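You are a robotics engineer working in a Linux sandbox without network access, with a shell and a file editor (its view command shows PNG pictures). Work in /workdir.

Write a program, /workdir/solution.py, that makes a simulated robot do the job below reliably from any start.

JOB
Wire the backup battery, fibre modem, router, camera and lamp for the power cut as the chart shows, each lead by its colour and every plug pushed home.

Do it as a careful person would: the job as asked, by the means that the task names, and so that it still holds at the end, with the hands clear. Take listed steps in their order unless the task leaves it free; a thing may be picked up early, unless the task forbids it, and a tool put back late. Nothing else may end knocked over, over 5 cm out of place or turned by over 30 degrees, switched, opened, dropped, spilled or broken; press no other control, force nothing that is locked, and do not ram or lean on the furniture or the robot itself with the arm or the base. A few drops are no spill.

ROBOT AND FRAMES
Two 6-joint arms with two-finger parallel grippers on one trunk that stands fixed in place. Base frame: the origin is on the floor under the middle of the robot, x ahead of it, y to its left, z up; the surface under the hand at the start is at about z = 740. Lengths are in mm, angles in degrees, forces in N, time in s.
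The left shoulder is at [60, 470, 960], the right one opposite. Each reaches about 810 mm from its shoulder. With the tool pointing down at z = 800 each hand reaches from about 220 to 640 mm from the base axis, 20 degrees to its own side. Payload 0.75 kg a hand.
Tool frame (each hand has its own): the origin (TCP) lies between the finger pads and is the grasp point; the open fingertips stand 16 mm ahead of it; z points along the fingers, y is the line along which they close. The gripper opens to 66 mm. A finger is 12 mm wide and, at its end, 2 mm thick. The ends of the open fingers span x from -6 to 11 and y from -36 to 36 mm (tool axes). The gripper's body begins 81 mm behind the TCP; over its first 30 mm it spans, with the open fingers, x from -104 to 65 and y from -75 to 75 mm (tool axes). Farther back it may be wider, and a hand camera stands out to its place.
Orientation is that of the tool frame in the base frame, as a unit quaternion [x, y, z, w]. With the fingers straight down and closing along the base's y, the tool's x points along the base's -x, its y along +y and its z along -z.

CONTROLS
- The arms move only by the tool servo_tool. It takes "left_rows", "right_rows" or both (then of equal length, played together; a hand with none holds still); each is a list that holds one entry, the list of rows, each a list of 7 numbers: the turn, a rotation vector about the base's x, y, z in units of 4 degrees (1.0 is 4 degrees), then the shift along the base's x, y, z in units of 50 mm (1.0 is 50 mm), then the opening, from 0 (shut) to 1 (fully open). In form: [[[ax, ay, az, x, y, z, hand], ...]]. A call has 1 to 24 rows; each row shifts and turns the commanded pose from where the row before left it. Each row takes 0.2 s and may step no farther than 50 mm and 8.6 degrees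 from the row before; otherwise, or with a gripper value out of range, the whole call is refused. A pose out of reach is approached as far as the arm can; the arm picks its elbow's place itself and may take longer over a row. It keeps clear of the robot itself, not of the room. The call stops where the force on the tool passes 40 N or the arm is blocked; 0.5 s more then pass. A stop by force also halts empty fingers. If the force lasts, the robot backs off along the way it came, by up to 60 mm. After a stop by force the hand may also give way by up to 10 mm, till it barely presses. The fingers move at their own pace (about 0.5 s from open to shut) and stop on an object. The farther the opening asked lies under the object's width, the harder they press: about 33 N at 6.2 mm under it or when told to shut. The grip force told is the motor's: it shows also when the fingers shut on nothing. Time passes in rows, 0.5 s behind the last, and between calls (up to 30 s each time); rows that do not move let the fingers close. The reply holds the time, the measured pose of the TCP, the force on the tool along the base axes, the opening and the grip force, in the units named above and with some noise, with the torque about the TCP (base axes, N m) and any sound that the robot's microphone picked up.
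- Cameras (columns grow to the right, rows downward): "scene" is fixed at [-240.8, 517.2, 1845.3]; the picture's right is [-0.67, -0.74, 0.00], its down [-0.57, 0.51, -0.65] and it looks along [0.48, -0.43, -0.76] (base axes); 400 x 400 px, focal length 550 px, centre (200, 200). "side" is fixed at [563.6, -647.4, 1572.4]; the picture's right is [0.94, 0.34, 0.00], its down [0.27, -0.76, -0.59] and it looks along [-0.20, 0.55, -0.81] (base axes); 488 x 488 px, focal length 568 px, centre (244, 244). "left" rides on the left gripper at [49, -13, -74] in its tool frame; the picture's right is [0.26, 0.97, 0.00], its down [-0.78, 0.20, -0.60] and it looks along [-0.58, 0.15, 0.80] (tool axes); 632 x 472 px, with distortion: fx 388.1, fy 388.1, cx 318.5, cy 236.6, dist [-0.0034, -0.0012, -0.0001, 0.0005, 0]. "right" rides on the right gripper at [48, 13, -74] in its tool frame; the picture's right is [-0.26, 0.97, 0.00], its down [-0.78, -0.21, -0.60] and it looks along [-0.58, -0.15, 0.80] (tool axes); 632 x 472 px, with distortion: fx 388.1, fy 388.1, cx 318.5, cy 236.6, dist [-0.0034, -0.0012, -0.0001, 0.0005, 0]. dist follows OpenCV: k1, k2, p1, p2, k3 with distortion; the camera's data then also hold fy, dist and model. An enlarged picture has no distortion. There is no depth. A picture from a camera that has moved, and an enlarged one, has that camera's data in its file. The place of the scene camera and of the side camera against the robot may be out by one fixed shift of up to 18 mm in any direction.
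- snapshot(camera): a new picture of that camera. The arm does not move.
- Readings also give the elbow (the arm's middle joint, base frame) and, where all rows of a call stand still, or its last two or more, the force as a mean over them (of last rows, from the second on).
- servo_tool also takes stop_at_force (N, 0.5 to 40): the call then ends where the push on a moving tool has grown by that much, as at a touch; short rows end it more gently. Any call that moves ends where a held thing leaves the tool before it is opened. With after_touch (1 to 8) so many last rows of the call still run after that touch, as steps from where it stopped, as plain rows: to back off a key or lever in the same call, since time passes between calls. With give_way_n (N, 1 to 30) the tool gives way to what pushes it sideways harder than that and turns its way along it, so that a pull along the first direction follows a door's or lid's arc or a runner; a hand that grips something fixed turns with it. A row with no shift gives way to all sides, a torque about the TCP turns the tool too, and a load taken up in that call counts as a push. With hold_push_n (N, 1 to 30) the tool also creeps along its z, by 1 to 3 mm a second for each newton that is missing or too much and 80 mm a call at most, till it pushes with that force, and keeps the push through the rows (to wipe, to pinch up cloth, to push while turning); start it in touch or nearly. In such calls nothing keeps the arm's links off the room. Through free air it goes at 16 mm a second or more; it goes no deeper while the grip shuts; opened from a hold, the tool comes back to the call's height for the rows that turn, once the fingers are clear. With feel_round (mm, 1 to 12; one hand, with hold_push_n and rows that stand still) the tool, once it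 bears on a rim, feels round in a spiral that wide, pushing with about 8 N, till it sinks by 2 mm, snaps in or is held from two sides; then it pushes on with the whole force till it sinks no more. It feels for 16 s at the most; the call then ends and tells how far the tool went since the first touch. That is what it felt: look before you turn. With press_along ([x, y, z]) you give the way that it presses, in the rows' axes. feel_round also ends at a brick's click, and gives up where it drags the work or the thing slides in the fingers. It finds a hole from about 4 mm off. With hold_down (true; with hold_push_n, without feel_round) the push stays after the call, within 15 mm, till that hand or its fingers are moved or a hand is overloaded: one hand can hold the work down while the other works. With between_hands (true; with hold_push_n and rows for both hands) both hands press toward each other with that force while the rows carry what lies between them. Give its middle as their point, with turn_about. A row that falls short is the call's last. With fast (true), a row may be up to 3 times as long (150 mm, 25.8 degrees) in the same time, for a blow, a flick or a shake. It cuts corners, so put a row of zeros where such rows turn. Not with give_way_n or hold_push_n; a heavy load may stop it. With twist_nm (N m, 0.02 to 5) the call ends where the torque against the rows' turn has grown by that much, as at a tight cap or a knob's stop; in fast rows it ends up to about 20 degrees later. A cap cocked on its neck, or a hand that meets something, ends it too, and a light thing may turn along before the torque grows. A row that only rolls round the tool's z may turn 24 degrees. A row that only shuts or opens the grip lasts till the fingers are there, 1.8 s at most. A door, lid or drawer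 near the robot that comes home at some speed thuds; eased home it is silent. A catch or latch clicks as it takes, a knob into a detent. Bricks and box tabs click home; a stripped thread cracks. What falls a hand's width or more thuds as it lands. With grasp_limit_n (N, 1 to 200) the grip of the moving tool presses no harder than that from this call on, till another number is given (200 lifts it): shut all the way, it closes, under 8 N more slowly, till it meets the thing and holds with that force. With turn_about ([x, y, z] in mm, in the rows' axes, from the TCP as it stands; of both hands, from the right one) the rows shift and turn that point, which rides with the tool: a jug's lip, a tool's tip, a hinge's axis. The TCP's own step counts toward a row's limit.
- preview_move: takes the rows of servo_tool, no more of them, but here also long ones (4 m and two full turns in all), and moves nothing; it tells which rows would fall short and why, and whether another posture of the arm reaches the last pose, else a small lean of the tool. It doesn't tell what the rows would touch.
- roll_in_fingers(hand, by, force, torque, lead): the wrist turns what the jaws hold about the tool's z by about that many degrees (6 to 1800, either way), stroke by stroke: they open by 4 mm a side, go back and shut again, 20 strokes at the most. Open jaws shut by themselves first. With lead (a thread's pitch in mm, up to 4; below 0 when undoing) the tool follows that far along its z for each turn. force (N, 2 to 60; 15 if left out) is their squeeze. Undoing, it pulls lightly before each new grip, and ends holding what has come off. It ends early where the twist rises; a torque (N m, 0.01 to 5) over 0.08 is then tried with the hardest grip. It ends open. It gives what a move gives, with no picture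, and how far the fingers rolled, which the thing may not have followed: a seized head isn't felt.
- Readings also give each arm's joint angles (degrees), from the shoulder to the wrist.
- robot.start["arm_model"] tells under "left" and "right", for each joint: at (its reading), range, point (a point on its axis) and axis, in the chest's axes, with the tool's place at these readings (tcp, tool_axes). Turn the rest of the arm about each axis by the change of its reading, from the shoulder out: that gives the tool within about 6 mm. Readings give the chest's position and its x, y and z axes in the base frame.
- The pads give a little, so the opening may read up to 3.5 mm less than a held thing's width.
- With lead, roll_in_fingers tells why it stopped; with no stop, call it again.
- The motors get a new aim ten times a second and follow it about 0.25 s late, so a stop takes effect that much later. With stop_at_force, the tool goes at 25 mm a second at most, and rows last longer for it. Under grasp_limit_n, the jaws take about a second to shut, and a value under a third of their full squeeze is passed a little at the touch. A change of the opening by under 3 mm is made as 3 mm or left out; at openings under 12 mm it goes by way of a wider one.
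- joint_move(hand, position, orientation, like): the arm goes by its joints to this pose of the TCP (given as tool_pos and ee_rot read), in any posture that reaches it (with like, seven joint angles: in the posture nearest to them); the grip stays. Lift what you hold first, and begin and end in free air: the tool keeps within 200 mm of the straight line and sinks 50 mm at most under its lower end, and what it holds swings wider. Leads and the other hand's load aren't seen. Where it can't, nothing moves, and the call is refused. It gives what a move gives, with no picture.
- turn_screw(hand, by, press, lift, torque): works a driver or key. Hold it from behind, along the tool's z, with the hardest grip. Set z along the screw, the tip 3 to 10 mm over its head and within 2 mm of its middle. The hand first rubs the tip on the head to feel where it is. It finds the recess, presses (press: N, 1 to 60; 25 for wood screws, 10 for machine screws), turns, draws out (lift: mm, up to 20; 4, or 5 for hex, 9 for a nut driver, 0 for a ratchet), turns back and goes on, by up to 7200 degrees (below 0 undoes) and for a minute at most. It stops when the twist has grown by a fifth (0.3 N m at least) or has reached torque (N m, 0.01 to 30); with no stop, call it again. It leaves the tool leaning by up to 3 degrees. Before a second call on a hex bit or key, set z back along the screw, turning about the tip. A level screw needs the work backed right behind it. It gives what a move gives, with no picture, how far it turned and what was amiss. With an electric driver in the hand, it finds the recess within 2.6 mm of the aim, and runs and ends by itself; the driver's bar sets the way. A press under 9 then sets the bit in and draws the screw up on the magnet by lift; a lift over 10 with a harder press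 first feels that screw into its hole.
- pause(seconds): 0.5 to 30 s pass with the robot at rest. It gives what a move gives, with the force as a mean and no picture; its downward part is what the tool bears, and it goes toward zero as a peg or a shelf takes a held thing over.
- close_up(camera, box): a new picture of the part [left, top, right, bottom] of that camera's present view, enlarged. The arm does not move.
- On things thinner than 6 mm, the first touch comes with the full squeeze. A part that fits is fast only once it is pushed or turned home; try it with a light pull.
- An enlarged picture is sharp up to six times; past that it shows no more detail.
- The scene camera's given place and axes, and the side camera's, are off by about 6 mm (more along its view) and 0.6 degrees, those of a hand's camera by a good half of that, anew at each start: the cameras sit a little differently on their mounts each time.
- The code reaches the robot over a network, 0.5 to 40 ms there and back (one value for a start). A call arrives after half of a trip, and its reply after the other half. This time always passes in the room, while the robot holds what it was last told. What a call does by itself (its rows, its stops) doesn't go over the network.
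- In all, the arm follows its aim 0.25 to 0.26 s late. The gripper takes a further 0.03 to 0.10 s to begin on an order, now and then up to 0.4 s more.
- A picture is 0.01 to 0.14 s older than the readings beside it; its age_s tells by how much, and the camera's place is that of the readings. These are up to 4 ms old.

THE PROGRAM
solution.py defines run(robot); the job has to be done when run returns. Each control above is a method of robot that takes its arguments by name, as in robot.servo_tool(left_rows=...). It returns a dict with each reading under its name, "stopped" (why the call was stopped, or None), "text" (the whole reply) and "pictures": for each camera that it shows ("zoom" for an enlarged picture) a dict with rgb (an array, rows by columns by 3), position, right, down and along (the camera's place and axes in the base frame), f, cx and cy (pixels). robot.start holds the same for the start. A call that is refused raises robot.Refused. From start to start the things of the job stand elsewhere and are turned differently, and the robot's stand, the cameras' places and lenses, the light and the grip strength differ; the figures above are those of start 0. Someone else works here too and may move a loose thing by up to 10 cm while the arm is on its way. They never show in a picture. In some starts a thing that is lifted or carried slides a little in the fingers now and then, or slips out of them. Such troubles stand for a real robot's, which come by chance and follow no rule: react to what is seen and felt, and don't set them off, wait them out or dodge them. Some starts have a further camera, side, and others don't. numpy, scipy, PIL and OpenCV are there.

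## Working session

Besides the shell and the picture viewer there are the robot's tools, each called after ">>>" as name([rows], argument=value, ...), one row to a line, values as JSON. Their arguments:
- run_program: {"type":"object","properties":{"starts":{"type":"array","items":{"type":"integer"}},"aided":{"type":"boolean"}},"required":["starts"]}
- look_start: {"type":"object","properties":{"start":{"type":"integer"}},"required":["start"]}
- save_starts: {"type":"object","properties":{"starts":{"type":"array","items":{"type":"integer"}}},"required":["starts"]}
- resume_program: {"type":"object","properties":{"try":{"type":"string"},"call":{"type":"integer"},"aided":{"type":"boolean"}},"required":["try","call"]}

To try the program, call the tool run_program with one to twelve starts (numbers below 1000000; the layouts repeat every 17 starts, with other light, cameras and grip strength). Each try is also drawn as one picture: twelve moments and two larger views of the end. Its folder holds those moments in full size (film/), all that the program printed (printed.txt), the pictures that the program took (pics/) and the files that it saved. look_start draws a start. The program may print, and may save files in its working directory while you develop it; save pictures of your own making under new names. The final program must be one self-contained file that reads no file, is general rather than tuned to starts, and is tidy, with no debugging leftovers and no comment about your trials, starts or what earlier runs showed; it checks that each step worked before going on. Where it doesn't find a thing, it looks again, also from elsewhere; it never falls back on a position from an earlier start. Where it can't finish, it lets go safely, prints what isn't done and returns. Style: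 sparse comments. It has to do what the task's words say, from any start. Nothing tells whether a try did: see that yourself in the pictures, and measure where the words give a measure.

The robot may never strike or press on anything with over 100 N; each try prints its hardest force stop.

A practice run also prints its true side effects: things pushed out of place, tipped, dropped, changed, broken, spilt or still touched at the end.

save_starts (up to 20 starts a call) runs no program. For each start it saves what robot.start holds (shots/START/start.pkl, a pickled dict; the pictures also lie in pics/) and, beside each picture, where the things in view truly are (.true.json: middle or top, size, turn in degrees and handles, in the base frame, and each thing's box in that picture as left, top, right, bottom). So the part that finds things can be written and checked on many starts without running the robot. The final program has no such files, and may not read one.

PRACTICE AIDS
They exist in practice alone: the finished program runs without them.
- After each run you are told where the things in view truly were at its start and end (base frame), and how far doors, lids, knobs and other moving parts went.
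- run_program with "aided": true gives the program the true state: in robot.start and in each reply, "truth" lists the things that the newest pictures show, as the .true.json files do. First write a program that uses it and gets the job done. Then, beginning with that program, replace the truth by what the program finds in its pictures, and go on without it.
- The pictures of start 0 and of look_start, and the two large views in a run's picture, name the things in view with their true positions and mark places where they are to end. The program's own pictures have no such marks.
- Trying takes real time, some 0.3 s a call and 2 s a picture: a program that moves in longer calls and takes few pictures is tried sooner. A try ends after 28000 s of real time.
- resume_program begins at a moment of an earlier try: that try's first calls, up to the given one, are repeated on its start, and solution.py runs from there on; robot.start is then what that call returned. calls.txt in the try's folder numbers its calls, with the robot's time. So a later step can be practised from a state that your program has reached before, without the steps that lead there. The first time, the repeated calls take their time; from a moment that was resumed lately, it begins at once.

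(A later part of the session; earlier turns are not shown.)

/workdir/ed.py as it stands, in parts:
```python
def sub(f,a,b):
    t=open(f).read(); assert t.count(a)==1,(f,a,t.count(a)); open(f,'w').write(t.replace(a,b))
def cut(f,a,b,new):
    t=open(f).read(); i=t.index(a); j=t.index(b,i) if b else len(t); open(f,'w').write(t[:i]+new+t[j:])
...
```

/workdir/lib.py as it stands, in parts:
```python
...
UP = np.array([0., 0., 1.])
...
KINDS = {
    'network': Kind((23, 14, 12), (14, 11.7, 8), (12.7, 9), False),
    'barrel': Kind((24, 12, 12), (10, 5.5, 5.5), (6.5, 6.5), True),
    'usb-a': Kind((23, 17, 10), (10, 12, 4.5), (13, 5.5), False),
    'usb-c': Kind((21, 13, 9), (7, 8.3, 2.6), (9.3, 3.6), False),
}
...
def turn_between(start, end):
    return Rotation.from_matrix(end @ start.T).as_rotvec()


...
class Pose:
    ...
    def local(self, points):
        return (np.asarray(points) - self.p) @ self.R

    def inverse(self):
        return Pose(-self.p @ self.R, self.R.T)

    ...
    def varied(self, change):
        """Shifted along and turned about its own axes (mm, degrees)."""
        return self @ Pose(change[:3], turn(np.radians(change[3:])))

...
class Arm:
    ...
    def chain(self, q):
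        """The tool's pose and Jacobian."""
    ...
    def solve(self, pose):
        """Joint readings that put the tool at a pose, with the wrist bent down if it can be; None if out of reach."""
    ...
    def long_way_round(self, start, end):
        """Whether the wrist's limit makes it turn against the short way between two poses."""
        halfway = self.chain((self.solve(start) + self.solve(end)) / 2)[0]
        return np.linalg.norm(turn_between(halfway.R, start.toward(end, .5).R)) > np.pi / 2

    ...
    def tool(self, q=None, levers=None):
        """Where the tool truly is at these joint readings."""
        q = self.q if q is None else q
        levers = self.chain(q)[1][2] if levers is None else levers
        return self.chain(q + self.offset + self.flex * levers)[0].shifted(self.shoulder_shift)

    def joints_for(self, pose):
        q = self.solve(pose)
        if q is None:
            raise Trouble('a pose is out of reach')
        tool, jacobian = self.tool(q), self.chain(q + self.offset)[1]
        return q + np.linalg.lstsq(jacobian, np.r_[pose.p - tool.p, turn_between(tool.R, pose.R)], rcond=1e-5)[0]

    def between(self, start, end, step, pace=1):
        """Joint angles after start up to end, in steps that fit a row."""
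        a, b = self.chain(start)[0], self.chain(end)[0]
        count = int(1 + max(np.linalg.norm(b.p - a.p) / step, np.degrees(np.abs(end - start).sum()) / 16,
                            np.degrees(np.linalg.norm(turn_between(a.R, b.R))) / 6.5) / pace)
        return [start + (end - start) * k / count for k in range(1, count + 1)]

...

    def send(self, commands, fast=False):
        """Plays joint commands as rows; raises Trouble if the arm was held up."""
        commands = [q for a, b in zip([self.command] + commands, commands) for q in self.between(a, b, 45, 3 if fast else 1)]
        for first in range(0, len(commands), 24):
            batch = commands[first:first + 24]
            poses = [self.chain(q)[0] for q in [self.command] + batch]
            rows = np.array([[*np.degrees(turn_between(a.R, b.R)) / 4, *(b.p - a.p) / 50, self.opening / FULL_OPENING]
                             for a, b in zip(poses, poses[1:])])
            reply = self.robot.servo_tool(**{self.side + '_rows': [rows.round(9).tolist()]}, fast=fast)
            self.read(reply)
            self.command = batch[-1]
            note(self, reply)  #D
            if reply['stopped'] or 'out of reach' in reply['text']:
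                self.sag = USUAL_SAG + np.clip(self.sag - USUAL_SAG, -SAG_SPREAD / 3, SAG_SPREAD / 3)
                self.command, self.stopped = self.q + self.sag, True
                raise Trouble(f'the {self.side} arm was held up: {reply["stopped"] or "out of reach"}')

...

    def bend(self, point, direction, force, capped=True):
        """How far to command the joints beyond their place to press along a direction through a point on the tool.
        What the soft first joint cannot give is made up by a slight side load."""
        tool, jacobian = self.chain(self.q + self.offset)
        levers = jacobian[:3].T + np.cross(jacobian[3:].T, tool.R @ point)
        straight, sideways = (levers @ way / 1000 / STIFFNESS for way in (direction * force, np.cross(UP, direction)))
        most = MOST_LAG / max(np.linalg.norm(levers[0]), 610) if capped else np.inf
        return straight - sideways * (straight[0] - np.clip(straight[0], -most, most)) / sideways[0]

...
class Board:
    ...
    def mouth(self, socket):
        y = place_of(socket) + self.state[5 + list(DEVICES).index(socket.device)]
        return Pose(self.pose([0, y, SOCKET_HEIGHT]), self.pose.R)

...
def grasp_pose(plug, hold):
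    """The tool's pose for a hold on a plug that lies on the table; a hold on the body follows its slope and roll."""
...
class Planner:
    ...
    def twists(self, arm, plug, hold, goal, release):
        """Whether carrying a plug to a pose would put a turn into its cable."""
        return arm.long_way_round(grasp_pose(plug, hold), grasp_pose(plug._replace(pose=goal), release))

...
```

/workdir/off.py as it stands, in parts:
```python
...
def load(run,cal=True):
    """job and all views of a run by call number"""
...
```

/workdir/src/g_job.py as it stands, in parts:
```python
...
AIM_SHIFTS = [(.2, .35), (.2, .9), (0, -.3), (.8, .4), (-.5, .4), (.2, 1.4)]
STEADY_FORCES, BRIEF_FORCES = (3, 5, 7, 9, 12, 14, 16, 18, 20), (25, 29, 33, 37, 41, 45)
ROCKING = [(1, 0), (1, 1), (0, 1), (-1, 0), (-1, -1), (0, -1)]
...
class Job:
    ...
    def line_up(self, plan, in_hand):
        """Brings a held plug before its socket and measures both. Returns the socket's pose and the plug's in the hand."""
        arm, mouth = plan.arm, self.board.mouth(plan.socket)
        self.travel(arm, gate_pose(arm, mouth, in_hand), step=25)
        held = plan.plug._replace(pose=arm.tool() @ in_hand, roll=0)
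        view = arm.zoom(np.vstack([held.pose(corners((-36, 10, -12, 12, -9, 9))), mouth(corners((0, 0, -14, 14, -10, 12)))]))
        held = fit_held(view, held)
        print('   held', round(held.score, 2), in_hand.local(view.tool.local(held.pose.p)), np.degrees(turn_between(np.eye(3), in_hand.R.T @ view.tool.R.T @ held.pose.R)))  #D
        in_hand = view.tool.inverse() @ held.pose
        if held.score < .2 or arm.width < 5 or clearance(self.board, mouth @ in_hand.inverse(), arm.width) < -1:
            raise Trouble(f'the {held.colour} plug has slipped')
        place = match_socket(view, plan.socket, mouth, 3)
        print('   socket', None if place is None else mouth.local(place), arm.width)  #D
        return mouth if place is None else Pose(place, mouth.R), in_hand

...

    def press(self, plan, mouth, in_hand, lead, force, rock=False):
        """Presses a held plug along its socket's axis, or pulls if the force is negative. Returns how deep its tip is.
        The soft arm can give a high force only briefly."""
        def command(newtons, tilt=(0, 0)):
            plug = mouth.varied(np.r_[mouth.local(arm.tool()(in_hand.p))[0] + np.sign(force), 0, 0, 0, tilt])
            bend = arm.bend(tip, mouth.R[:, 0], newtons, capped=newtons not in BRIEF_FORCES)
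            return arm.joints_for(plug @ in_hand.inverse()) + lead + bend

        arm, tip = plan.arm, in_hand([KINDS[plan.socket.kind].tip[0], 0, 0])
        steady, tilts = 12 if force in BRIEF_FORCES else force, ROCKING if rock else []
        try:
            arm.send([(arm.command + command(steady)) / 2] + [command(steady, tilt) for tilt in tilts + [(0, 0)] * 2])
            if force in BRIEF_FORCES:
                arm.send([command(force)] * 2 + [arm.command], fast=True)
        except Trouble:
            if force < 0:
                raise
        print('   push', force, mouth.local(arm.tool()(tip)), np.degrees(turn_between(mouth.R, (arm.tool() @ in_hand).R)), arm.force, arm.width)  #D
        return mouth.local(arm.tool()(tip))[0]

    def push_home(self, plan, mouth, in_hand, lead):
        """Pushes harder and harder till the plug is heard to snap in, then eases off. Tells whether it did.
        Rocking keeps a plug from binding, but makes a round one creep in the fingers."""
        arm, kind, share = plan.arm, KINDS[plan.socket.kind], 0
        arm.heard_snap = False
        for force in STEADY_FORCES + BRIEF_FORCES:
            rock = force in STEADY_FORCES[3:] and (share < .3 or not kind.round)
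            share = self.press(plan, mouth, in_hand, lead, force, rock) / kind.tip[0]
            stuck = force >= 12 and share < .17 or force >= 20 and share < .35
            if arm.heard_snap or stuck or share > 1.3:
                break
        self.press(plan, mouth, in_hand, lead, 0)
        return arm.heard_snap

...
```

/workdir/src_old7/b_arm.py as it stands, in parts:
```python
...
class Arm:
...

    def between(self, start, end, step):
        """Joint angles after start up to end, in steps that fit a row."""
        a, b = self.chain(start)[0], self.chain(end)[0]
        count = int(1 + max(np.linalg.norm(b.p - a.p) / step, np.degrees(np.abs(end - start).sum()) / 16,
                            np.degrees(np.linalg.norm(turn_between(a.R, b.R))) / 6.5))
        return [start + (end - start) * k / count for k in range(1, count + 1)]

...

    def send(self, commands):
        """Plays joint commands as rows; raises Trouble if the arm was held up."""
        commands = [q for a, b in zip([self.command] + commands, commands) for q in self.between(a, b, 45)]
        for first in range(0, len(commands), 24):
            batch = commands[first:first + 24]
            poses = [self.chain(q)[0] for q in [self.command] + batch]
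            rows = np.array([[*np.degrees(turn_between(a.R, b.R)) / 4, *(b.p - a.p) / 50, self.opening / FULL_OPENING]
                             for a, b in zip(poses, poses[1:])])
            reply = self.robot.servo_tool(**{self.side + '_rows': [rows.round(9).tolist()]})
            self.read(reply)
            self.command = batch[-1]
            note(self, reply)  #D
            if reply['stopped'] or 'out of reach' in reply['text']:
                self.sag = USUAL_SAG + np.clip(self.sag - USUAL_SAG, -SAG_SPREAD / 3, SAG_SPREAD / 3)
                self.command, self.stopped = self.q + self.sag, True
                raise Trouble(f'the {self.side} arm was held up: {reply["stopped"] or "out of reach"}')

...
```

```bash
cd /workdir; cat ed.py; PYTHONPATH=/workdir python3 - <<'E'
from ed import *
sub(G,"STEADY_FORCES, BRIEF_FORCES = (3, 5, 7, 9, 12, 14, 16, 18, 20), (25, 29, 33, 37, 41, 45)","STEADY_FORCES, BRIEF_FORCES = (3, 5, 7, 9, 12, 14, 16, 18, 20), (24, 27, 30, 33, 36, 40, 44)")
cut(G,"    def press(self","    def push_home",'''    def press(self, plan, mouth, in_hand, lead, force, rock=False):
        """Presses a held plug along its socket's axis, or pulls if the force is negative. Returns how deep its tip is.
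        A high force is given only briefly, and slanted against the plug's tipping in the fingers."""
        def command(newtons, tilt=(0, 0)):
            plug = mouth.varied(np.r_[mouth.local(arm.tool()(in_hand.p))[0] + np.sign(force), 0, 0, 0, tilt])
            slant = np.clip(-.2 - .2 * mouth.local(arm.tool()(tip))[2], -.4, .1) if newtons > 15 and not rock else 0
            return arm.joints_for(plug @ in_hand.inverse()) + lead + arm.bend(tip, mouth.R[:, 0] + UP * slant, newtons)

        arm, tip = plan.arm, in_hand([KINDS[plan.socket.kind].tip[0], 0, 0])
        try:
            if force in BRIEF_FORCES:
                arm.send([command(force), command(force), command(12)])
            else:
                arm.send([(arm.command + command(force)) / 2] + [command(force, tilt) for tilt in ROCKING * rock + [(0, 0)] * 2])
        except Trouble:
            if force < 0:
                raise
        print('   push', force, mouth.local(arm.tool()(tip)), np.degrees(turn_between(mouth.R, (arm.tool() @ in_hand).R)), arm.force, arm.width)  #D
        return mouth.local(arm.tool()(tip))[0]

''')
sub(G,"rock = force in STEADY_FORCES[3:] and (share < .3 or not kind.round)","rock = force in STEADY_FORCES[3:] and bool(share < .3 or not kind.round)")
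sub(G,"if held.score < .2 or arm.width < 5","if held.score < .45 or arm.width < 5")
sub(B,"def between(self, start, end, step, pace=1):","def between(self, start, end, step):")
sub(B,"/ 6.5) / pace)","/ 6.5))")
sub(B,"def send(self, commands, fast=False):","def send(self, commands):")
sub(B,"self.between(a, b, 45, 3 if fast else 1)","self.between(a, b, 45)")
sub(B,".tolist()]}, fast=fast)",".tolist()]})")
sub(B,"def bend(self, point, direction, force, capped=True):","def bend(self, point, direction, force):")
sub(B,"610) if capped else np.inf","610)")
sub(B,'''        halfway = self.chain((self.solve(start) + self.solve(end)) / 2)[0]
''','''        ends = self.solve(start), self.solve(end)
        if any(q is None for q in ends):
            return True
        halfway = self.chain(sum(ends) / 2)[0]
''')
sub(F,"grasp_pose(plug._replace(pose=goal), release))","grasp_pose(plug._replace(pose=goal, roll=0), release))")
E
python3 sm.py -a 046 | cut -c1-230 | sed -n '/start71/,/start72/p;/start74/,/start77/p'
```

```text
def sub(f,a,b):
    t=open(f).read(); assert t.count(a)==1,(f,a,t.count(a)); open(f,'w').write(t.replace(a,b))
def cut(f,a,b,new):
    t=open(f).read(); i=t.index(a); j=t.index(b,i) if b else len(t); open(f,'w').write(t[:i]+new+t[j:])
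A,B,C,D,E,F,G=[f'/workdir/src/{n}.py' for n in 'a_base b_arm c_board d_space e_table f_plan g_job'.split()]
== 046_start71 y~yyb~bbg~ggw~w~wwr~r~rrw^wwBB t2642 calls 1309 gaps -1.1..0.8
   82 FIB yel c22 l 12,30,-15;3 LAY i75 p93 g13.0
   131 FIB yel c2 l 12,25,0;6 i82 p95 g12.8 h97 s0.7* F14 x12.6
   188 ROU yel c2 l 12,25,0;6 i84 p83 g12.8 h97 s0.9* F20 x13.3
   246 BAC bla c14 r 18,10,0;6 LAY i64 p92 g10.4
   293 BAC bla c5 r 12,25,0;6 i76 p90 g10.4 h100 s0.2* F25 x10.5
   353 ROU bla c2 l 12,25,0;6 i92 p88 g10.7 h100 s0.8* F37 x11.2 RESYNC
   420 BAC gre c12 r 12,10,-15;6 LAY i83 p91 g16.8
   467 BAC gre c2 r 12,25,0;6 i86 p100 g15.8 h100 s1.0 s0.6* F18 x9.6
   533 LAM gre c13 r 12,30,0;6 i82 p100 g11.8 h93 s0.3* F18 x7.1
   594 BAC whi c19 r 12,30,-15;6 LAY i75 p72 g16.5 !! 606 the right arm was held up: stopped in row 4 (right hand): 
    RESYNC
   628 BAC whi c37 r 5,30,-15;6 LAY i84 p71 g16.5
   676 CAM whi c2 r 12,25,0;6 i81 p100 g11.8 h87 s0.2* F9 x5.2
   730 BAC whi c8 r 9,25,0;6 i75 p86 g15.8 h98 s0.3* F20 x8.5
   788 FIB red c152 l 5,30,0;3 LAY i82 p79 g10.9 !! 800 the left arm was held up: stopped in row 5 (left hand): th
    RESYNC
   826 BAC red c12 r 12,10,0;6 LAY i83 p100 g10.6 heard: pop sh0.0 sh0.1 sh0.0 None:CAMERA5VNone
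   893 BAC red c2 r 12,25,0;6 i91 p100 g10.7 h90 s0.2* F18 x10.0
   950 FIB red c2 l 12,25,0;6 i96 p100 g10.6 h97 s0.4* F25 x9.0
   1008 BAC whi c21 r 12,25,0;6 UNPLUG i85 p85 g15.8 heard: pop pull-28 sh0.0 sh0.0 sh0.0 None:BACKUPUSBANone
   1070 CAM whi c2 r 12,25,0;6 i77 p93 g11.8 h88 s0.2* F12 x5.2
   1125 BAC whi c8 r 9,25,0;6 i71 p100 g15.8 h99 s0.4* F20 x8.4
   1184 CAM blu c2 r 12,25,0;6 i80 p99 g13.0 h93 s0.9 s0.1* F14 x13.4
   1247 ROU blu c9 l 12,35,0;6 i81 p100 g12.8 h97 s0.4* F12 x13.4
== 046_start72 b~bb'bw~w~w~wwy~yyg~ggB~BBr~rr t2591 calls 1212 gaps -1.5..1.7
== 046_start74 w~wwg~ggy~yyb~bb^bb^bb'bB~BB'BB'B'B^BB'B t2926 calls 1355 gaps -1.0..1.7
   85 BAC whi c18 r 42,10,-15,0,0,6 LAY i87 p100 g2.0
   134 BAC whi c2 r 12,25,0;6 i82 p100 g16.0 h90 s0.1 F12 x1.6 pull-4 h91 s0.2* F16 x9.4
   212 CAM whi c6 r 12,20,0;6 i82 p100 g12.0 h100 s0.6 F12 x-0.8 pull-4 h94 s0.7* F12 x4.5
   288 BAC gre c20 r 18,10,-15;6 LAY i86 p100 g16.0
   337 BAC gre c2 r 12,25,0;6 i83 p100 g16.0 h93 s0.3* F14 x10.5
   393 LAM gre c17 r 12,35,0;6 i84 p100 g12.0 h91 s0.4* F9 x4.3
   445 FIB yel c34 l 12,10,0;3 LAY i82 p89 g12.8
   493 FIB yel c3 l 12,25,0;6 i78 p80 g12.8 h99 s0.2* F12 x12.6
   549 ROU yel c2 l 12,25,0;6 i87 p83 g12.8 h97 s0.5* F14 x12.3
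   604 BAC bla c25 r 12,10,0;6 LAY i56 p77 g10.4
   651 BAC bla c2 r 12,25,0;6 i66 p67 g10.8 h100 s1.0 s0.6* F18 x9.7
   714 BAC bla c23 r 12,25,0;6 UNPLUG i92 p92 g10.8 heard: pop pull-19 sh0.1 sh0.0 sh0.0 None:BACKUP12VNone
   773 BAC bla c2 r 12,25,0;6 i83 p82 g10.8 h100 s0.2* F20 x10.8
   829 BAC bla c29 r 12,25,0;6 UNPLUG i97 p97 g10.8 heard: pop pull-22 sh0.0 sh0.0 sh0.0 None:BACKUP12VNone
   889 BAC bla c2 r 12,25,0;6 i85 p92 g10.8 h100 s0.6* F25 x11.6
   956 ROU bla c45 l 42,10,0,0,180,6 RELAY i56 p76 g0.0 !! 967 the fingers did not shut on the sides of the black plug
   989 ROU bla c24 l 12,25,0;6 i73 p68 g10.4 DRAWN h90 s0.7* F25 x11.2 RESYNC
   1053 ROU blu c122 l 12,30,0;6 LAY i84 p100 g12.8
   1100 CAM blu c3 r 12,25,0;6 i81
   1102 CAM blu c166 r 31,30,-20,0.3,0,3 RELAY i100 ROLL -74 45 p90 g5.6
   1141 ROU blu c12 l 12,25,0;6 i85 p100 g12.8 h100 s0.2* F12 x12.1
   1195 CAM blu c15 r 5,10,0;3 RELAY i83 !! 1197 there is no room to take the blue plug
    !! 1214 there is no room to take the blue plug
   1231 CAM blu c27 r 5,10,0;3 RELAY i81 !! 1233 there is no room to take the blue plug
   1248 ROU blu c10 r 12,35,0;6 UNPLUG i85 p85 g12.8 heard: pop pull-22 sh0.0 sh0.0 sh0.0 None:ROUTERLANNone
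   1311 CAM blu c3 r 12,25,0;6 i74
   1313 CAM blu c28 r 31,20,-20,0.3,0,6 RELAY i100 ROLL -75 45 p100 g5.2
   1353 ROU blu c10 r 12,30,0;3 i91 ROLL 45 None
   Traceback (most recent call last):
   File "solution.py", line 1893, in run
   File "solution.py", line 1768, in run
   File "solution.py", line 1742, in wire
   File "solution.py", line 1709, in next_step
   File "solution.py", line 1695, in take
   File "solution.py", line 1426, in revise
   File "solution.py", line 1254, in revised
   File "solution.py", line 1091, in direct
   File "solution.py", line 1054, in twists
   File "solution.py", line 217, in long_way_round
   TypeError: unsupported operand type(s) for +: 'float' and 'NoneType'
== 046_start75 yyyr~rrw~wwb~bbg~g~ggb~bb^bb^bbBB t3333 calls 1657 gaps -1.3..1.3
   85 FIB yel c6 l 12,20,0;6 i79 p82 g12.8 h99 s0.7* F14 x12.8
   142 ROU yel c2 l 12,25,0;6 i74 p86 g12.8 h93 !! 158 the yellow plug has slipped
   185 ROU yel c10 l 9,30,0;6 i76 p84 g12.8 h56 s0.0* F16 x14.7
   241 BAC red c12 r 12,10,0;6 LAY i95 p100 g10.4
   287 FIB red c3 l 12,25,0;6 i86 p100 g10.4 h91 s0.6* F16 x9.8
   344 BAC red c14 r 12,25,0;3 i86 p100 g10.7 h93 s1.2 s0.1* F29 x11.8 RESYNC
   419 BAC whi c16 r 12,30,0;6 LAY i77 p88 g15.7
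   470 BAC whi c2 r 12,25,0;6 i78 p100 g15.7 h100 s0.4* F12 x7.1
   525 CAM whi c2 r 12,25,0;6 i81 p88 g11.9 h98 s0.5* F9 x5.3
   581 BAC bla c23 r 12,30,0,4.3,0,6 LAY i63 p63 g10.7
   629 BAC bla c10 r 12,25,0;6 i60 p84 g10.7 h100 s0.5* F25 x10.4 RESYNC
   690 ROU bla c2 l 12,25,0;6 i61 p71 g10.4 h100 s0.7* F29 x10.7 RESYNC
   753 BAC gre c157 r 18,30,0;6 LAY i75 p92 g15.7 DRAWN !! 767 the right arm was held up: stopped in row 4 (right hand): 
    held-up RESYNC !! 778 the right arm was held up: stopped in row 4 (right hand): 
    heard: pop RESYNC
   797 BAC gre c17 r 12,10,0;6 LAY i81 p100 g15.7 YAWCAMERA5V:-10 sh0.0 sh0.0 sh0.0 None:BACKUP12VNone OUT2.4 p73 g10.4 heard: pop F37 x15.2 pull-19 h42 s0.4 F25 x14.3 pull-7 h30 s0.2 F45 x10.6 pull-7 h32 s1.0 s0.7 F45 x10.7 pull-
    RESYNC sh0.0 sh0.0 sh0.0 None:ROUTER12VNone
   1028 BAC gre c2 r 12,25,0;6 i82 p100 g15.7 h100 s0.2* F12 x8.3
   1083 LAM gre c14 r 12,35,0;6 i87 p99 g11.9 h89 s0.5* F12 x6.4
   1139 BAC bla c20 l 12,10,0;6 LAY i56 p84 g10.7
   1185 BAC bla c15 r 12,25,0;6 i59 p69 g10.7 h100 s0.6* F20 x11.1
   1241 BAC bla c19 r 12,25,0;6 UNPLUG i99 p99 g10.7 heard: pop pull-19 sh0.0 sh0.0 sh0.0 None:BACKUP12VNone
   1299 ROU bla c21 l 16,20,0;6 i64 p77 g10.7 h97 s0.4* F20 x10.4
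   1355 ROU bla c33 l 12,30,0;6 UNPLUG i71 p71 g10.7 heard: pop pull-22 sh0.0 sh0.0 sh0.1 None:ROUTER12VNone
   1416 ROU bla c33 l 16,30,0;6 i56 p53 g10.7 h86 s0.1* F18 x10.3
   1474 BAC bla c10 r 12,25,0;6 i55 p85 g10.4 h100 s0.6* F20 x10.3
   1533 CAM blu c2 r 12,25,0;6 i78 p100 g12.8 h99 s1.0 s0.7* F14 x12.3
   1596 ROU blu c5 l 12,25,0;6 i86 p100 g12.8 h94 s0.7* F12 x12.8 YAWCAMERA5V:-11
== 046_start76 yywwwb~bbr~r'rrg~g'g'ggBB'B^B'B'BB~B'B~B'B'BB'B t2997 calls 1481 gaps -1.2..1.1
   84 FIB yel c5 l 12,25,0;6 i86 p100 g12.9 h100 s1.0 s0.3* F16 x12.3
   150 ROU yel c7 l 12,25,0;3 i80 p94 g12.9 h96 s0.3* F12 x13.8
   205 BAC whi c5 r 12,25,0;3 i82 p100 g15.6 h100 s0.2* F12 x8.8
   260 CAM whi c2 r 12,25,0;6 i87 p100 g11.9 h92 !! 276 the white plug has slipped
   303 CAM whi c9 r 9,30,0;6 i81 p100 g11.9 h100 s0.6* F12 x6.6
   358 BAC bla c13 r 12,30,15;6 LAY i74 p79 g10.5
   408 BAC bla c8 r 12,25,0;6 i60 p78 g10.5 h100 s0.5* F29 x11.2 RESYNC
   471 ROU bla c2 l 12,25,0;6 i90 p91 g10.5 h100 s0.8* F25 x10.3
   532 BAC red c20 r 12,10,0;6 LAY i86 p98 g10.5
   579 BAC red c22 r 42,10,0,0,0,6 RELAY i88 p100 g1.7
   617 BAC red c2 r 12,25,0;6 i98 p100 g10.5 h100 s1.4 s0.5* F29 x9.0 RESYNC
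   688 FIB red c2 l 12,25,0;6 i95 p100 g10.5 h95 s0.7* F20 x9.7
   746 BAC gre c43 r 42,10,0,0,0,6 LAY i83 p79 g2.0 DRAWN
   796 BAC gre c33 r 31,20,40,0.3,0,3 RELAY i80 ROLL -88 -45 p93 g2.7
   838 BAC gre c23 r 30,10,0,0.3,0,6 RELAY i84 ROLL 43 0
   840 BAC gre c10 r 12,25,0;6 i42 p63 g16.0 h92 s0.5* F16 x10.1
   897 LAM gre c11 r 12,35,0;6 i87 p99 g11.9 h80 s0.8* F14 x6.5
   954 ROU blu c18 l 12,25,0;6 i84 p100 g12.9 h91 s0.5* F12 x13.8 !! 1008 there is no room to take the blue plug
    !! 1026 there is no room to take the blue plug
   1044 CAM blu c20 r 5,30,0,0.7,180,6 RELAY i77 p68 g12.9
   1080 ROU blu c47 l 12,25,0;6 UNPLUG i68 p68 g12.9 heard: pop pull-25 sh0.0 sh0.0 sh0.0 None:ROUTERLANNone
   1140 ROU blu c53 l 31,20,40,0.3,0,3 RELAY i82 ROLL 88 -45 !! 1142 the blue plug is not where it was
   1160 ROU blu c57 l 31,30,40,0.3,0,3 RELAY i79 ROLL 88 -45 !! 1162 the blue plug is not where it was
   1179 CAM blu c8 r 9,25,0;6 i78 p66 g10.9 !! 1191 the fingers did not shut on the sides of the blue plug
   1211 CAM blu c60 r 5,30,0;6 LAY i79
   1213 CAM blu c31 r 31,20,30,0.3,0,6 RELAY i59 ROLL 86 -45 !! 1224 the right arm was held up: stopped in row 2 (right hand):
    RESYNC
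   1266 CAM blu c70 r 5,30,0;6 LAY i77
   1268 CAM blu c43 r 31,20,30,0.3,0,6 RELAY i62 ROLL 85 -45 p86 g5.8
   1309 CAM blu c37 r 31,40,-20,0.3,0,6 RELAY i75 ROLL -64 44
   1311 CAM blu c23 r 16,15,0;3 i83 ROLL 58 None p99 g12.9 h87 s0.2* F18 x12.3
   1371 ROU blu c62 l 31,20,40,0.3,0,3 RELAY i81 ROLL 89 -45 p50 g2.7
   1412 ROU blu c2 l 12,25,0;6 i82 p100 g12.9 h96 s1.5 s0.8* F12 x14.1
== 046_start77 yyb~bbbw~wwr~rr'rg~g~ggBB t2563 calls 1297 gaps -1.4..1.6
```

```bash
cd /workdir; cat mp.py | head -30; ls runs/046_start75/map*.png runs/046_start71/map*.png | tr '\n' ' ' | sed 's/runs.046_start//g'
```

```text
import sys,glob,cv2,numpy as np
# mp.py cols scale run:i,j,k ... maps by index (negative allowed) or by call (c123)
cols,sc=int(sys.argv[1]),float(sys.argv[2]); ims=[]
for a in sys.argv[3:]:
    run,idx=a.split(':'); fs=sorted(glob.glob(f'runs/{run}/map*.png'))
    for i in idx.split(','):
        f=[f for f in fs if int(f[-8:-4])<=int(i[1:])][-1] if i[0]=='c' else fs[int(i)]
        im=cv2.resize(cv2.imread(f)[:250,40:-40],None,fx=sc,fy=sc,interpolation=cv2.INTER_AREA); cv2.putText(im,run.split('start')[1]+':'+f[-8:-4],(3,im.shape[0]-5),0,.45,(255,255,255)); ims.append(cv2.copyMakeBorder(im,0,2,0,2,0))
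while len(ims)%cols: ims.append(ims[0]*0)
cv2.imwrite('v/a.png',np.vstack([np.hstack(ims[i:i+cols]) for i in range(0,len(ims),cols)]))
71/map0080.png 71/map0128.png 71/map0184.png 71/map0244.png 71/map0290.png 71/map0351.png 71/map0418.png 71/map0464.png 71/map0530.png 71/map0590.png 71/map0624.png 71/map0673.png 71/map0727.png 71/map0786.png 71/map0824.png 71/map0891.png 71/map0948.png 71/map1008.png 71/map1067.png 71/map1122.png 71/map1181.png 71/map1245.png 75/map0083.png 75/map0138.png 75/map0181.png 75/map0239.png 75/map0285.png 75/map0342.png 75/map0415.png 75/map0466.png 75/map0522.png 75/map0576.png 75/map0626.png 75/map0688.png 75/map0751.png 75/map0794.png 75/map1026.png 75/map1080.png 75/map1135.png 75/map1183.png 75/map1241.png 75/map1297.png 75/map1355.png 75/map1413.png 75/map1472.png 75/map1530.png 75/map1594.png 
```

```bash
cd /workdir; python3 mp.py 2 .95 046_start75:c753,c797 046_start71:c594,c628,c788,c826; grep -A14 "^CHECKPOINT 751" runs/046_start75/dbg.txt | sed 's/  */ /g' | cut -c1-260; grep -n "NOTE 767\|NOTE 778\|dangle" runs/046_start75/dbg.txt | sed -n '/767/,+3p' | cut -c1-300
```

```text
CHECKPOINT 751
 lead green 0 [(0.67, 'usb-a', -170.0, 78.0, 96), (0.93, 'usb-c', -164.0, -392.0, -102)]
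 fit 753 v1 green usb-a 0.74 [ 0.88 0.97 1.34 3.09 -0.74 5.52] 0
 fit 753 v1 green usb-a 0.75 [ 1.84 0.88 1.42 3. -0.66 5.49] 0
 fit 753 v1 green usb-c 0.27 [ 1.62 -0.82 0.26 -0.17 -0.18 -2.2 ] 0
 fit 753 v1 green usb-c 0.21 [ 0.28 1.62 -0.08 0.56 0.36 5.33] 90
 fit 753 v1 green usb-c 0.26 [ 0.13 -0.28 0.08 -0.56 -0.21 -1.71] 40
 fit 753 v1 green usb-c 0.27 [ 0.85 -0.05 0.12 3.23 -0.48 -1.88] -40
 fit 753 v1 green usb-c 0.23 [-1.38 -1.3 0.03 0.71 -0.14 -0.65] 0
 fit 753 v1 green usb-c 0.22 [ 1.23 1.81 -0. -1.37 0.38 6.25] 90
 fit 753 v1 green usb-c 0.21 [ 1.07 -0.43 0.16 0.53 -0.22 -1.16] 40
 fit 753 v1 green usb-c 0.27 [ 1.49 -0.16 0.2 3.49 -0.17 -1.17] -40
PLAN 753 Socket(device='BACKUP', label='USB B', y=-69, kind='usb-a', colour='green') 157 right (18, 30, 0, 0.7, 0, 6) [-100. 115. 5.] [-160. -360. 5.] LAY
 fit 755 v1 green usb-a 0.92 [-1.64 0.08 0.09 -2.12 -2.43 0.32] 3
 fit 755 v2 green usb-a 0.71 [-1.21 0.02 -0.28 -1.43 -3.04 0.33] 3
347:  NOTE 767 1175.1 stopped in row 4 (right hand): the force on the tool passed its limit at 40 N (the readings are from after the stop); the commanded pose is now the measured one ['stopped in row 4 (right hand): the force on the tool passed its limit at 40 N (the readings are from after the stop
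352:  NOTE 778 1194.8 stopped in row 4 (right hand): the force on the tool passed its limit at 43 N (the readings are from after the stop); the commanded pose is now the measured one ['stopped in row 4 (right hand): the force on the tool passed its limit at 43 N (the readings are from after the stop
365:   dangle [-190.   -4.  170.] 90 20 (0, 0, 0, 0)
366:   dangle [-190.   -4.  340.] 90 45 (0, 0, 0, 0)
```

View /workdir/v/a.png

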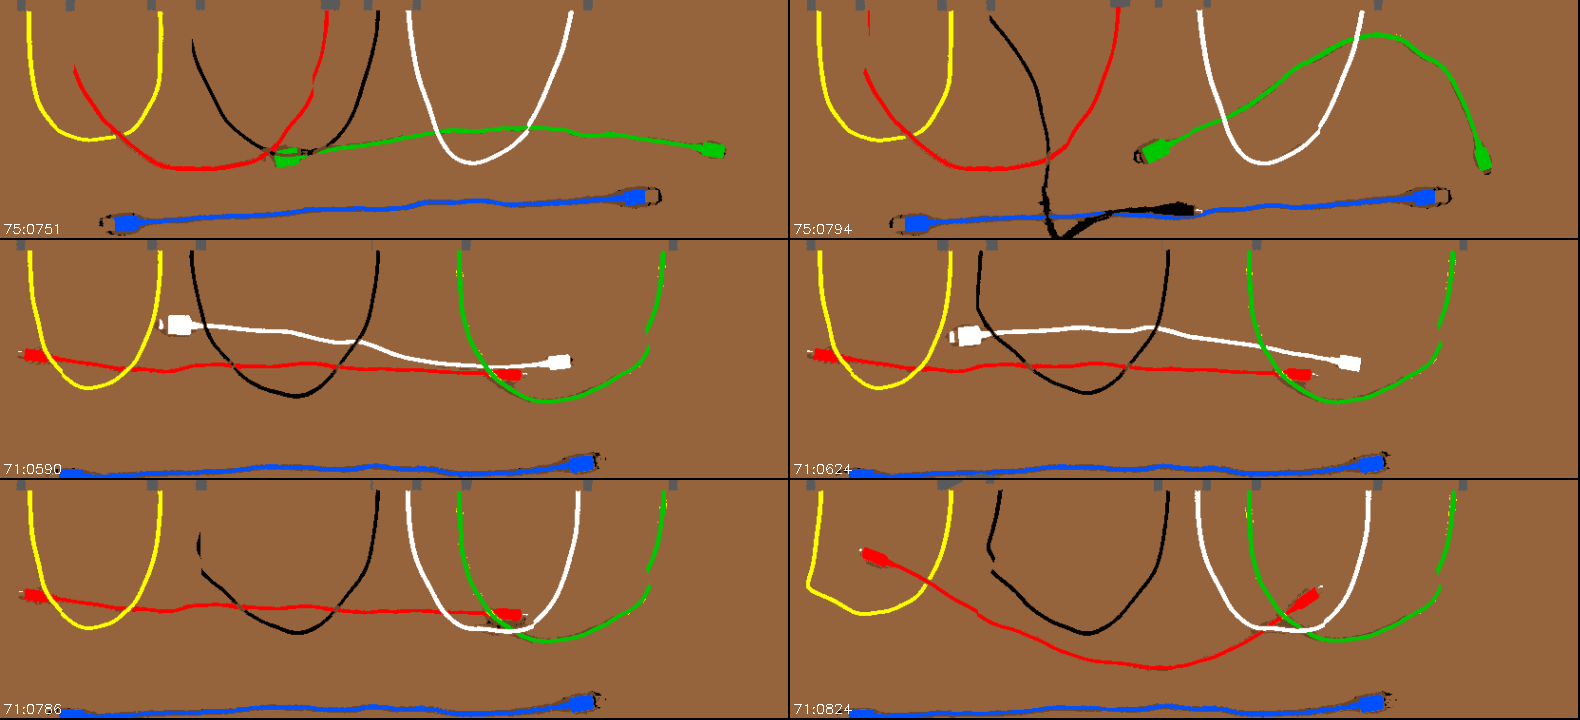

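```bash
cd /workdir; python3 mp.py 3 .62 046_start74:c1053,c1100,c1141,c1195,c1248,c1311,c1353 046_start76:c954,c1008,c1044,c1080,c1140,c1179,c1211,c1266,c1309,c1371,c1412; sed -n '/^CHECKPOINT 1192/,/^CHECKPOINT 124/p' runs/046_start74/dbg.txt | sed 's/  */ /g' | cut -c1-200 | head -30
```

```text
(no output)
```

View /workdir/v/a.png

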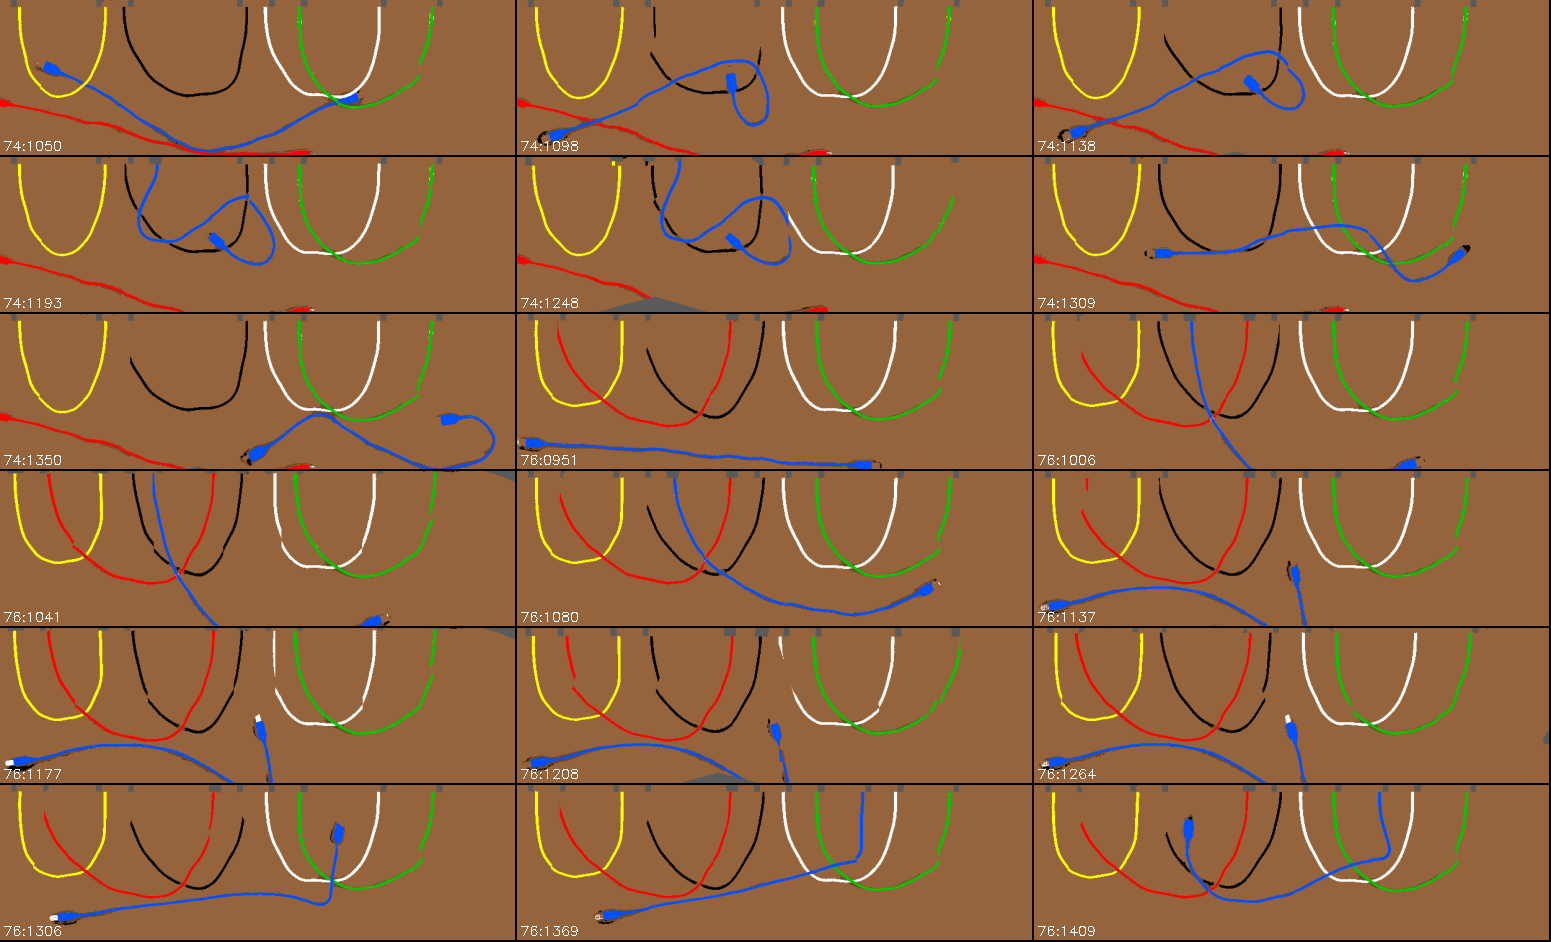

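```bash
cd /workdir; sed -n '/^CHECKPOINT 1137/,/^CHECKPOINT 1264/p' runs/046_start76/dbg.txt | sed 's/  */ /g' | cut -c1-200 | head -90; cat gp.py
```

```text
CHECKPOINT 1137
 lead blue 0 [(0.79, 'network', -223.0, 345.0, 102), (0.73, 'network', -159.0, -49.0, 12)]
 fit 1140 v1 blue network 0.48 [-0.3 -1.12 -0.1 0.8 -0.1 -2.52] 0
 fit 1140 v1 blue network 0.82 [-1.14 -0.69 0.29 -1.92 -0.53 -3.05] 90
PLAN 1140 Socket(device='ROUTER', label='LAN', y=-46, kind='network', colour='blue') 53 left (31, 20, 40, 0.3, 0, 3) [-70. 100. 6.]
 ROLL 88 -45
 fit 1142 v1 blue network 0.00 [0. 0. 0. 0. 0. 0.] 88
 fit 1142 v1 blue network 0.00 [0. 0. 0. 0. 0. 0.] 0
 fit 1142 v1 blue network 0.00 [0. 0. 0. 0. 0. 0.] 40
 fit 1142 v1 blue network 0.00 [0. 0. 0. 0. 0. 0.] -40
TROUBLE 1142 the blue plug is not where it was
CHECKPOINT 1157
 lead blue 1 [(0.89, 'network', -223.0, 347.0, 102), (0.82, 'network', -159.0, -51.0, 12)]
 fit 1160 v1 blue network 0.49 [ 0.43 -1.38 0.09 -0.43 0.19 -2.93] 0
 fit 1160 v1 blue network 0.79 [-0.28 -0.86 0.26 -1.73 -0.3 -2.64] 90
 fit 1160 v1 blue network 0.49 [-0.53 -1.15 0.01 -0.39 0.18 -2.92] 0
 fit 1160 v1 blue network 0.79 [-1.22 -0.64 0.22 -1.79 -0.42 -2.63] 90
PLAN 1160 Socket(device='ROUTER', label='LAN', y=-46, kind='network', colour='blue') 57 left (31, 30, 40, 0.3, 0, 3) [-70. 80. 6.]
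 ROLL 88 -45
 fit 1162 v1 blue network 0.00 [0. 0. 0. 0. 0. 0.] 88
 fit 1162 v1 blue network 0.00 [0. 0. 0. 0. 0. 0.] 0
 fit 1162 v1 blue network 0.00 [0. 0. 0. 0. 0. 0.] 40
 fit 1162 v1 blue network 0.00 [0. 0. 0. 0. 0. 0.] -40
TROUBLE 1162 the blue plug is not where it was
CHECKPOINT 1177
 lead blue 2 [(0.66, 'network', -218.0, 346.0, 96), (0.81, 'network', -157.0, -50.0, 12)]
 fit 1179 v1 blue network 0.77 [ 0.93 0.88 -0.47 -7.36 -0.87 1.61] 0
 fit 1179 v1 blue network 0.78 [ 0.02 1.05 -0.69 -7.1 -0.58 1.53] 0
PLAN 1179 Socket(device='CAMERA', label='LAN', y=23, kind='network', colour='blue') 8 right (9, 25, 0, 0.7, 0, 6) None
 fit 1181 v1 blue network 0.66 [ 0.37 -0.03 0.46 -4.47 1.57 0.15] -7
 fit 1181 v1 blue network 0.53 [ 0.65 0.74 1.3 4.64 -0.21 3.14] 90
 fit 1181 v1 blue network 0.34 [ 0.5 -0.72 -0.47 8.19 -2.95 -0.66] 40
 fit 1181 v1 blue network 0.35 [ 0.91 -0.78 0.02 0.53 -2.05 -1.07] -40
 fit 1181 v2 blue network 0.57 [-0.4 0.06 1.4 -3.85 1.12 -0.38] -7
 at grasp [-0.41 1.43 -1.51] [ 0.24 -0.11 0.35]
 grip 10.9 14
TROUBLE 1191 the fingers did not shut on the sides of the blue plug
CHECKPOINT 1208
 lead blue 3 [(0.85, 'network', -222.0, 345.0, 102), (0.74, 'network', -159.0, -46.0, 12)]
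 fit 1211 v1 blue network 0.79 [-0.31 0.11 -0.73 -6.57 -0.82 -3.34] 0
 fit 1211 v1 blue network 0.78 [ 1.75 0.66 -0.5 -6.77 -0.87 2.46] 0
PLAN 1211 Socket(device='CAMERA', label='LAN', y=23, kind='network', colour='blue') 60 right (5, 30, 0, 0.7, 0, 6) [-214.68 127.37 6. ] [-180. -420. 6.] LAY
 fit 1213 v1 blue network 0.42 [ 0.84 0.06 -0.57 -4.71 0.44 1.11] -6
 fit 1213 v1 blue network 0.57 [ 1.3 0.56 1.13 -2.4 -2.07 1.31] 90
 fit 1213 v1 blue network 0.43 [ 0.15 -0.6 0.16 19.7 -2.58 0.39] 40
 fit 1213 v1 blue network 0.39 [ 0.23 -0.53 -0.09 23.29 0.73 -0.46] -40
 fit 1213 v2 blue network 0.59 [-0.98 0.8 2.02 -1.49 -4.51 1.87] 88
PLAN 1213 Socket(device='CAMERA', label='LAN', y=23, kind='network', colour='blue') 31 right (31, 20, 30, 0.3, 0, 6) [ -70. -160. 6.]
 ROLL 86 -45
 fit 1216 v1 blue network 0.89 [ -1.09 -0.51 1.65 -11.86 2.12 -4.07] 86
 fit 1216 v2 blue network 0.38 [ 0.14 -0.66 -0.85 6.27 5.07 -2.54] 86
 NOTE 1224 1919.3 stopped in row 2 (right hand): the force on the tool passed its limit at 41 N (the readings are from after the stop); the commanded pose is now the measured one ['stopped in row 2 (r
TROUBLE 1224 the right arm was held up: stopped in row 2 (right hand): the force on the tool passed its limit at 41 N (the readings are from after the stop); the commanded pose is now the measured one
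 resync [ 0.09 0.01 -0.5 -1.2 -0.2 1.23] [ 0.03 -0.24 -0.95 -0.06 0.25 -0.06] [-0.03 0.84 0.05 0.06 -0.25 0.06]
 fit 1230 v1 green usb-c 0.83 [-0.31 0.01 0.2 -0.07 -1.6 0.55] 0
 gap 0.31353599124037 LAMP 5V 1
 fit 1232 v1 white usb-c 0.58 [-0.92 -0.3 0.18 0.22 0.06 0.9 ] 0
 fit 1232 v1 white usb-c 0.58 [ 5.07 -0.3 0.2 0.22 0.06 0.89] 0
 fit 1232 v1 white usb-c 0.16 [ 6.93 0.38 -0.02 0. -0.11 -0.63] 0
 fit 1232 v1 white usb-c 0.01 [-0.88 -0. -0. -0. 0. 0.02] 0
 gap 0.922164909667935 CAMERA 5V 1
 fit 1234 v1 green usb-a 0.85 [ 0.2 -0.3 0.24 0.23 -0.18 0.05] 0
 gap -0.19848198028373634 BACKUP USB B 0
 fit 1236 v1 white usb-a 0.81 [-0.11 -0.17 0.34 0.35 -0.44 -0.09] 0
 gap 0.10995149018878 BACKUP USB A 0
 fit 1238 v1 black barrel 0.95 [ 1.18 -0.19 -0.14 0. -0.21 -0.12] 0
 gap -1.1803265776789063 BACKUP 12V 0
 fit 1240 v1 red barrel 0.90 [ 0.41 -0.49 0.01 0.04 -0.5 -0.05] 0
 gap -0.4059230674418043 BACKUP 9V 0
 fit 1243 v1 black barrel 0.67 [-0.63 0.11 -0.19 0.07 -0.13 0.22] 0
 fit 1243 v1 black barrel 0.67 [ 5.35 0.11 -0.17 0.07 -0.09 0.24] 0
 fit 1243 v1 black barrel 0.02 [0.23 0.04 0. 0. 0.01 0.07] 0
 fit 1243 v1 black barrel 0.02 [ 0.6 0.06 0.01 0. -0.03 0.11] 0
 gap 0.6340769939076977 ROUTER 12V 0
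 fit 1245 v1 yellow network 0.86 [ 0.29 -0.06 0.2 -0.52 -0.43 0.43] 0
 gap -0.29245778579795073 ROUTER WAN 0
 fit 1247 v1 red barrel 0.85 [ 0.94 -0.27 -0.04 0. -0.2 -0.48] 0
 gap -0.9412856980284695 FIBRE 9V 0
 fit 1249 v1 yellow network 0.87 [-0.62 -0.12 0.06 -0.28 0.31 -0.21] 0
 gap 0.6188811331421696 FIBRE LAN 0
CHECKPOINT 1264
import sys,pickle,cv2,numpy as np
# gp.py run cols scale calls...   montage of the pictures of these calls (or a range a-b)
run,cols,sc=sys.argv[1],int(sys.argv[2]),float(sys.argv[3])
L=pickle.load(open(f'runs/{run}/log.pkl','rb')); want=set()
for a in sys.argv[4:]:
    lo,hi=(a.split('-')*2)[:2]; want|=set(range(int(lo),int(hi)+1))
ims=[]
for n,name,kw,r in L['record']:
    if n in want and r.get('pictures'):
        for k,p in r['pictures'].items():
            im=cv2.imdecode(p['png'],1)[::-1,::-1,::-1]; im=(255*(im/255.)**.75).astype('u1')
            im=cv2.resize(im,(int(632*sc),int(472*sc)),interpolation=cv2.INTER_AREA); cv2.putText(im,f'{n} {kw["camera"]}',(4,14),0,.5,(0,255,255)); ims.append(im)
while len(ims)%cols: ims.append(ims[0]*0)
cv2.imwrite('v/a.png',np.vstack([np.hstack(ims[i:i+cols]) for i in range(0,len(ims),cols)]))
```

```bash
cd /workdir; timeout 200 python3 gp.py 046_start76 4 .6 1138-1142 1158-1162 1178-1181 1210-1216 1266-1271; python3 - <<'E'
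import pickle,numpy as np
np.set_printoptions(precision=1,suppress=True,linewidth=200)
L=pickle.load(open('/workdir/runs/046_start76/log.pkl','rb'))
for n,name,kw,r in L['record']:
    if 1214<=n<=1226: print(n,name,r.get('right_tool_pos'),r.get('right_wrist_force'),r.get('right_gripper_width'),r.get('stopped') and r['stopped'][:60])
E
```

```text
1214 servo_tool [283.6, -117.0, 778.1] [2.3, 3.9, -3.3] 17.3 None
1215 servo_tool [304.3, -125.6, 784.7] [-1.7, 0.6, 1.3] 17.3 None
1216 close_up None None None None
1217 servo_tool [306.6, -119.6, 780.0] [-0.9, -3.8, 4.9] 17.3 None
1218 servo_tool [307.9, -117.1, 774.0] [-1.2, -4.6, 3.9] 17.3 None
1219 servo_tool [308.2, -113.3, 770.5] [-2.5, -4.9, 5.0] 17.3 None
1220 servo_tool [310.2, -110.9, 768.0] [-1.5, -3.9, 4.2] 17.3 None
1221 servo_tool [309.8, -110.3, 765.5] [-2.9, -7.2, 7.0] 17.7 None
1222 servo_tool [309.9, -110.1, 765.4] [-5.4, -10.4, 13.8] 17.7 None
1223 servo_tool [310.0, -110.0, 765.3] [-10.8, -17.2, 23.5] 17.7 None
1224 servo_tool [309.8, -110.2, 765.3] [-1.9, -2.5, 3.8] 17.3 stopped in row 2 (right hand): the force on the tool passed 
1225 servo_tool [308.6, -105.2, 768.9] [-1.8, -0.3, 4.5] 30.9 None
1226 servo_tool [298.4, -125.9, 798.8] [2.8, 4.3, -6.0] 31.3 None
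```

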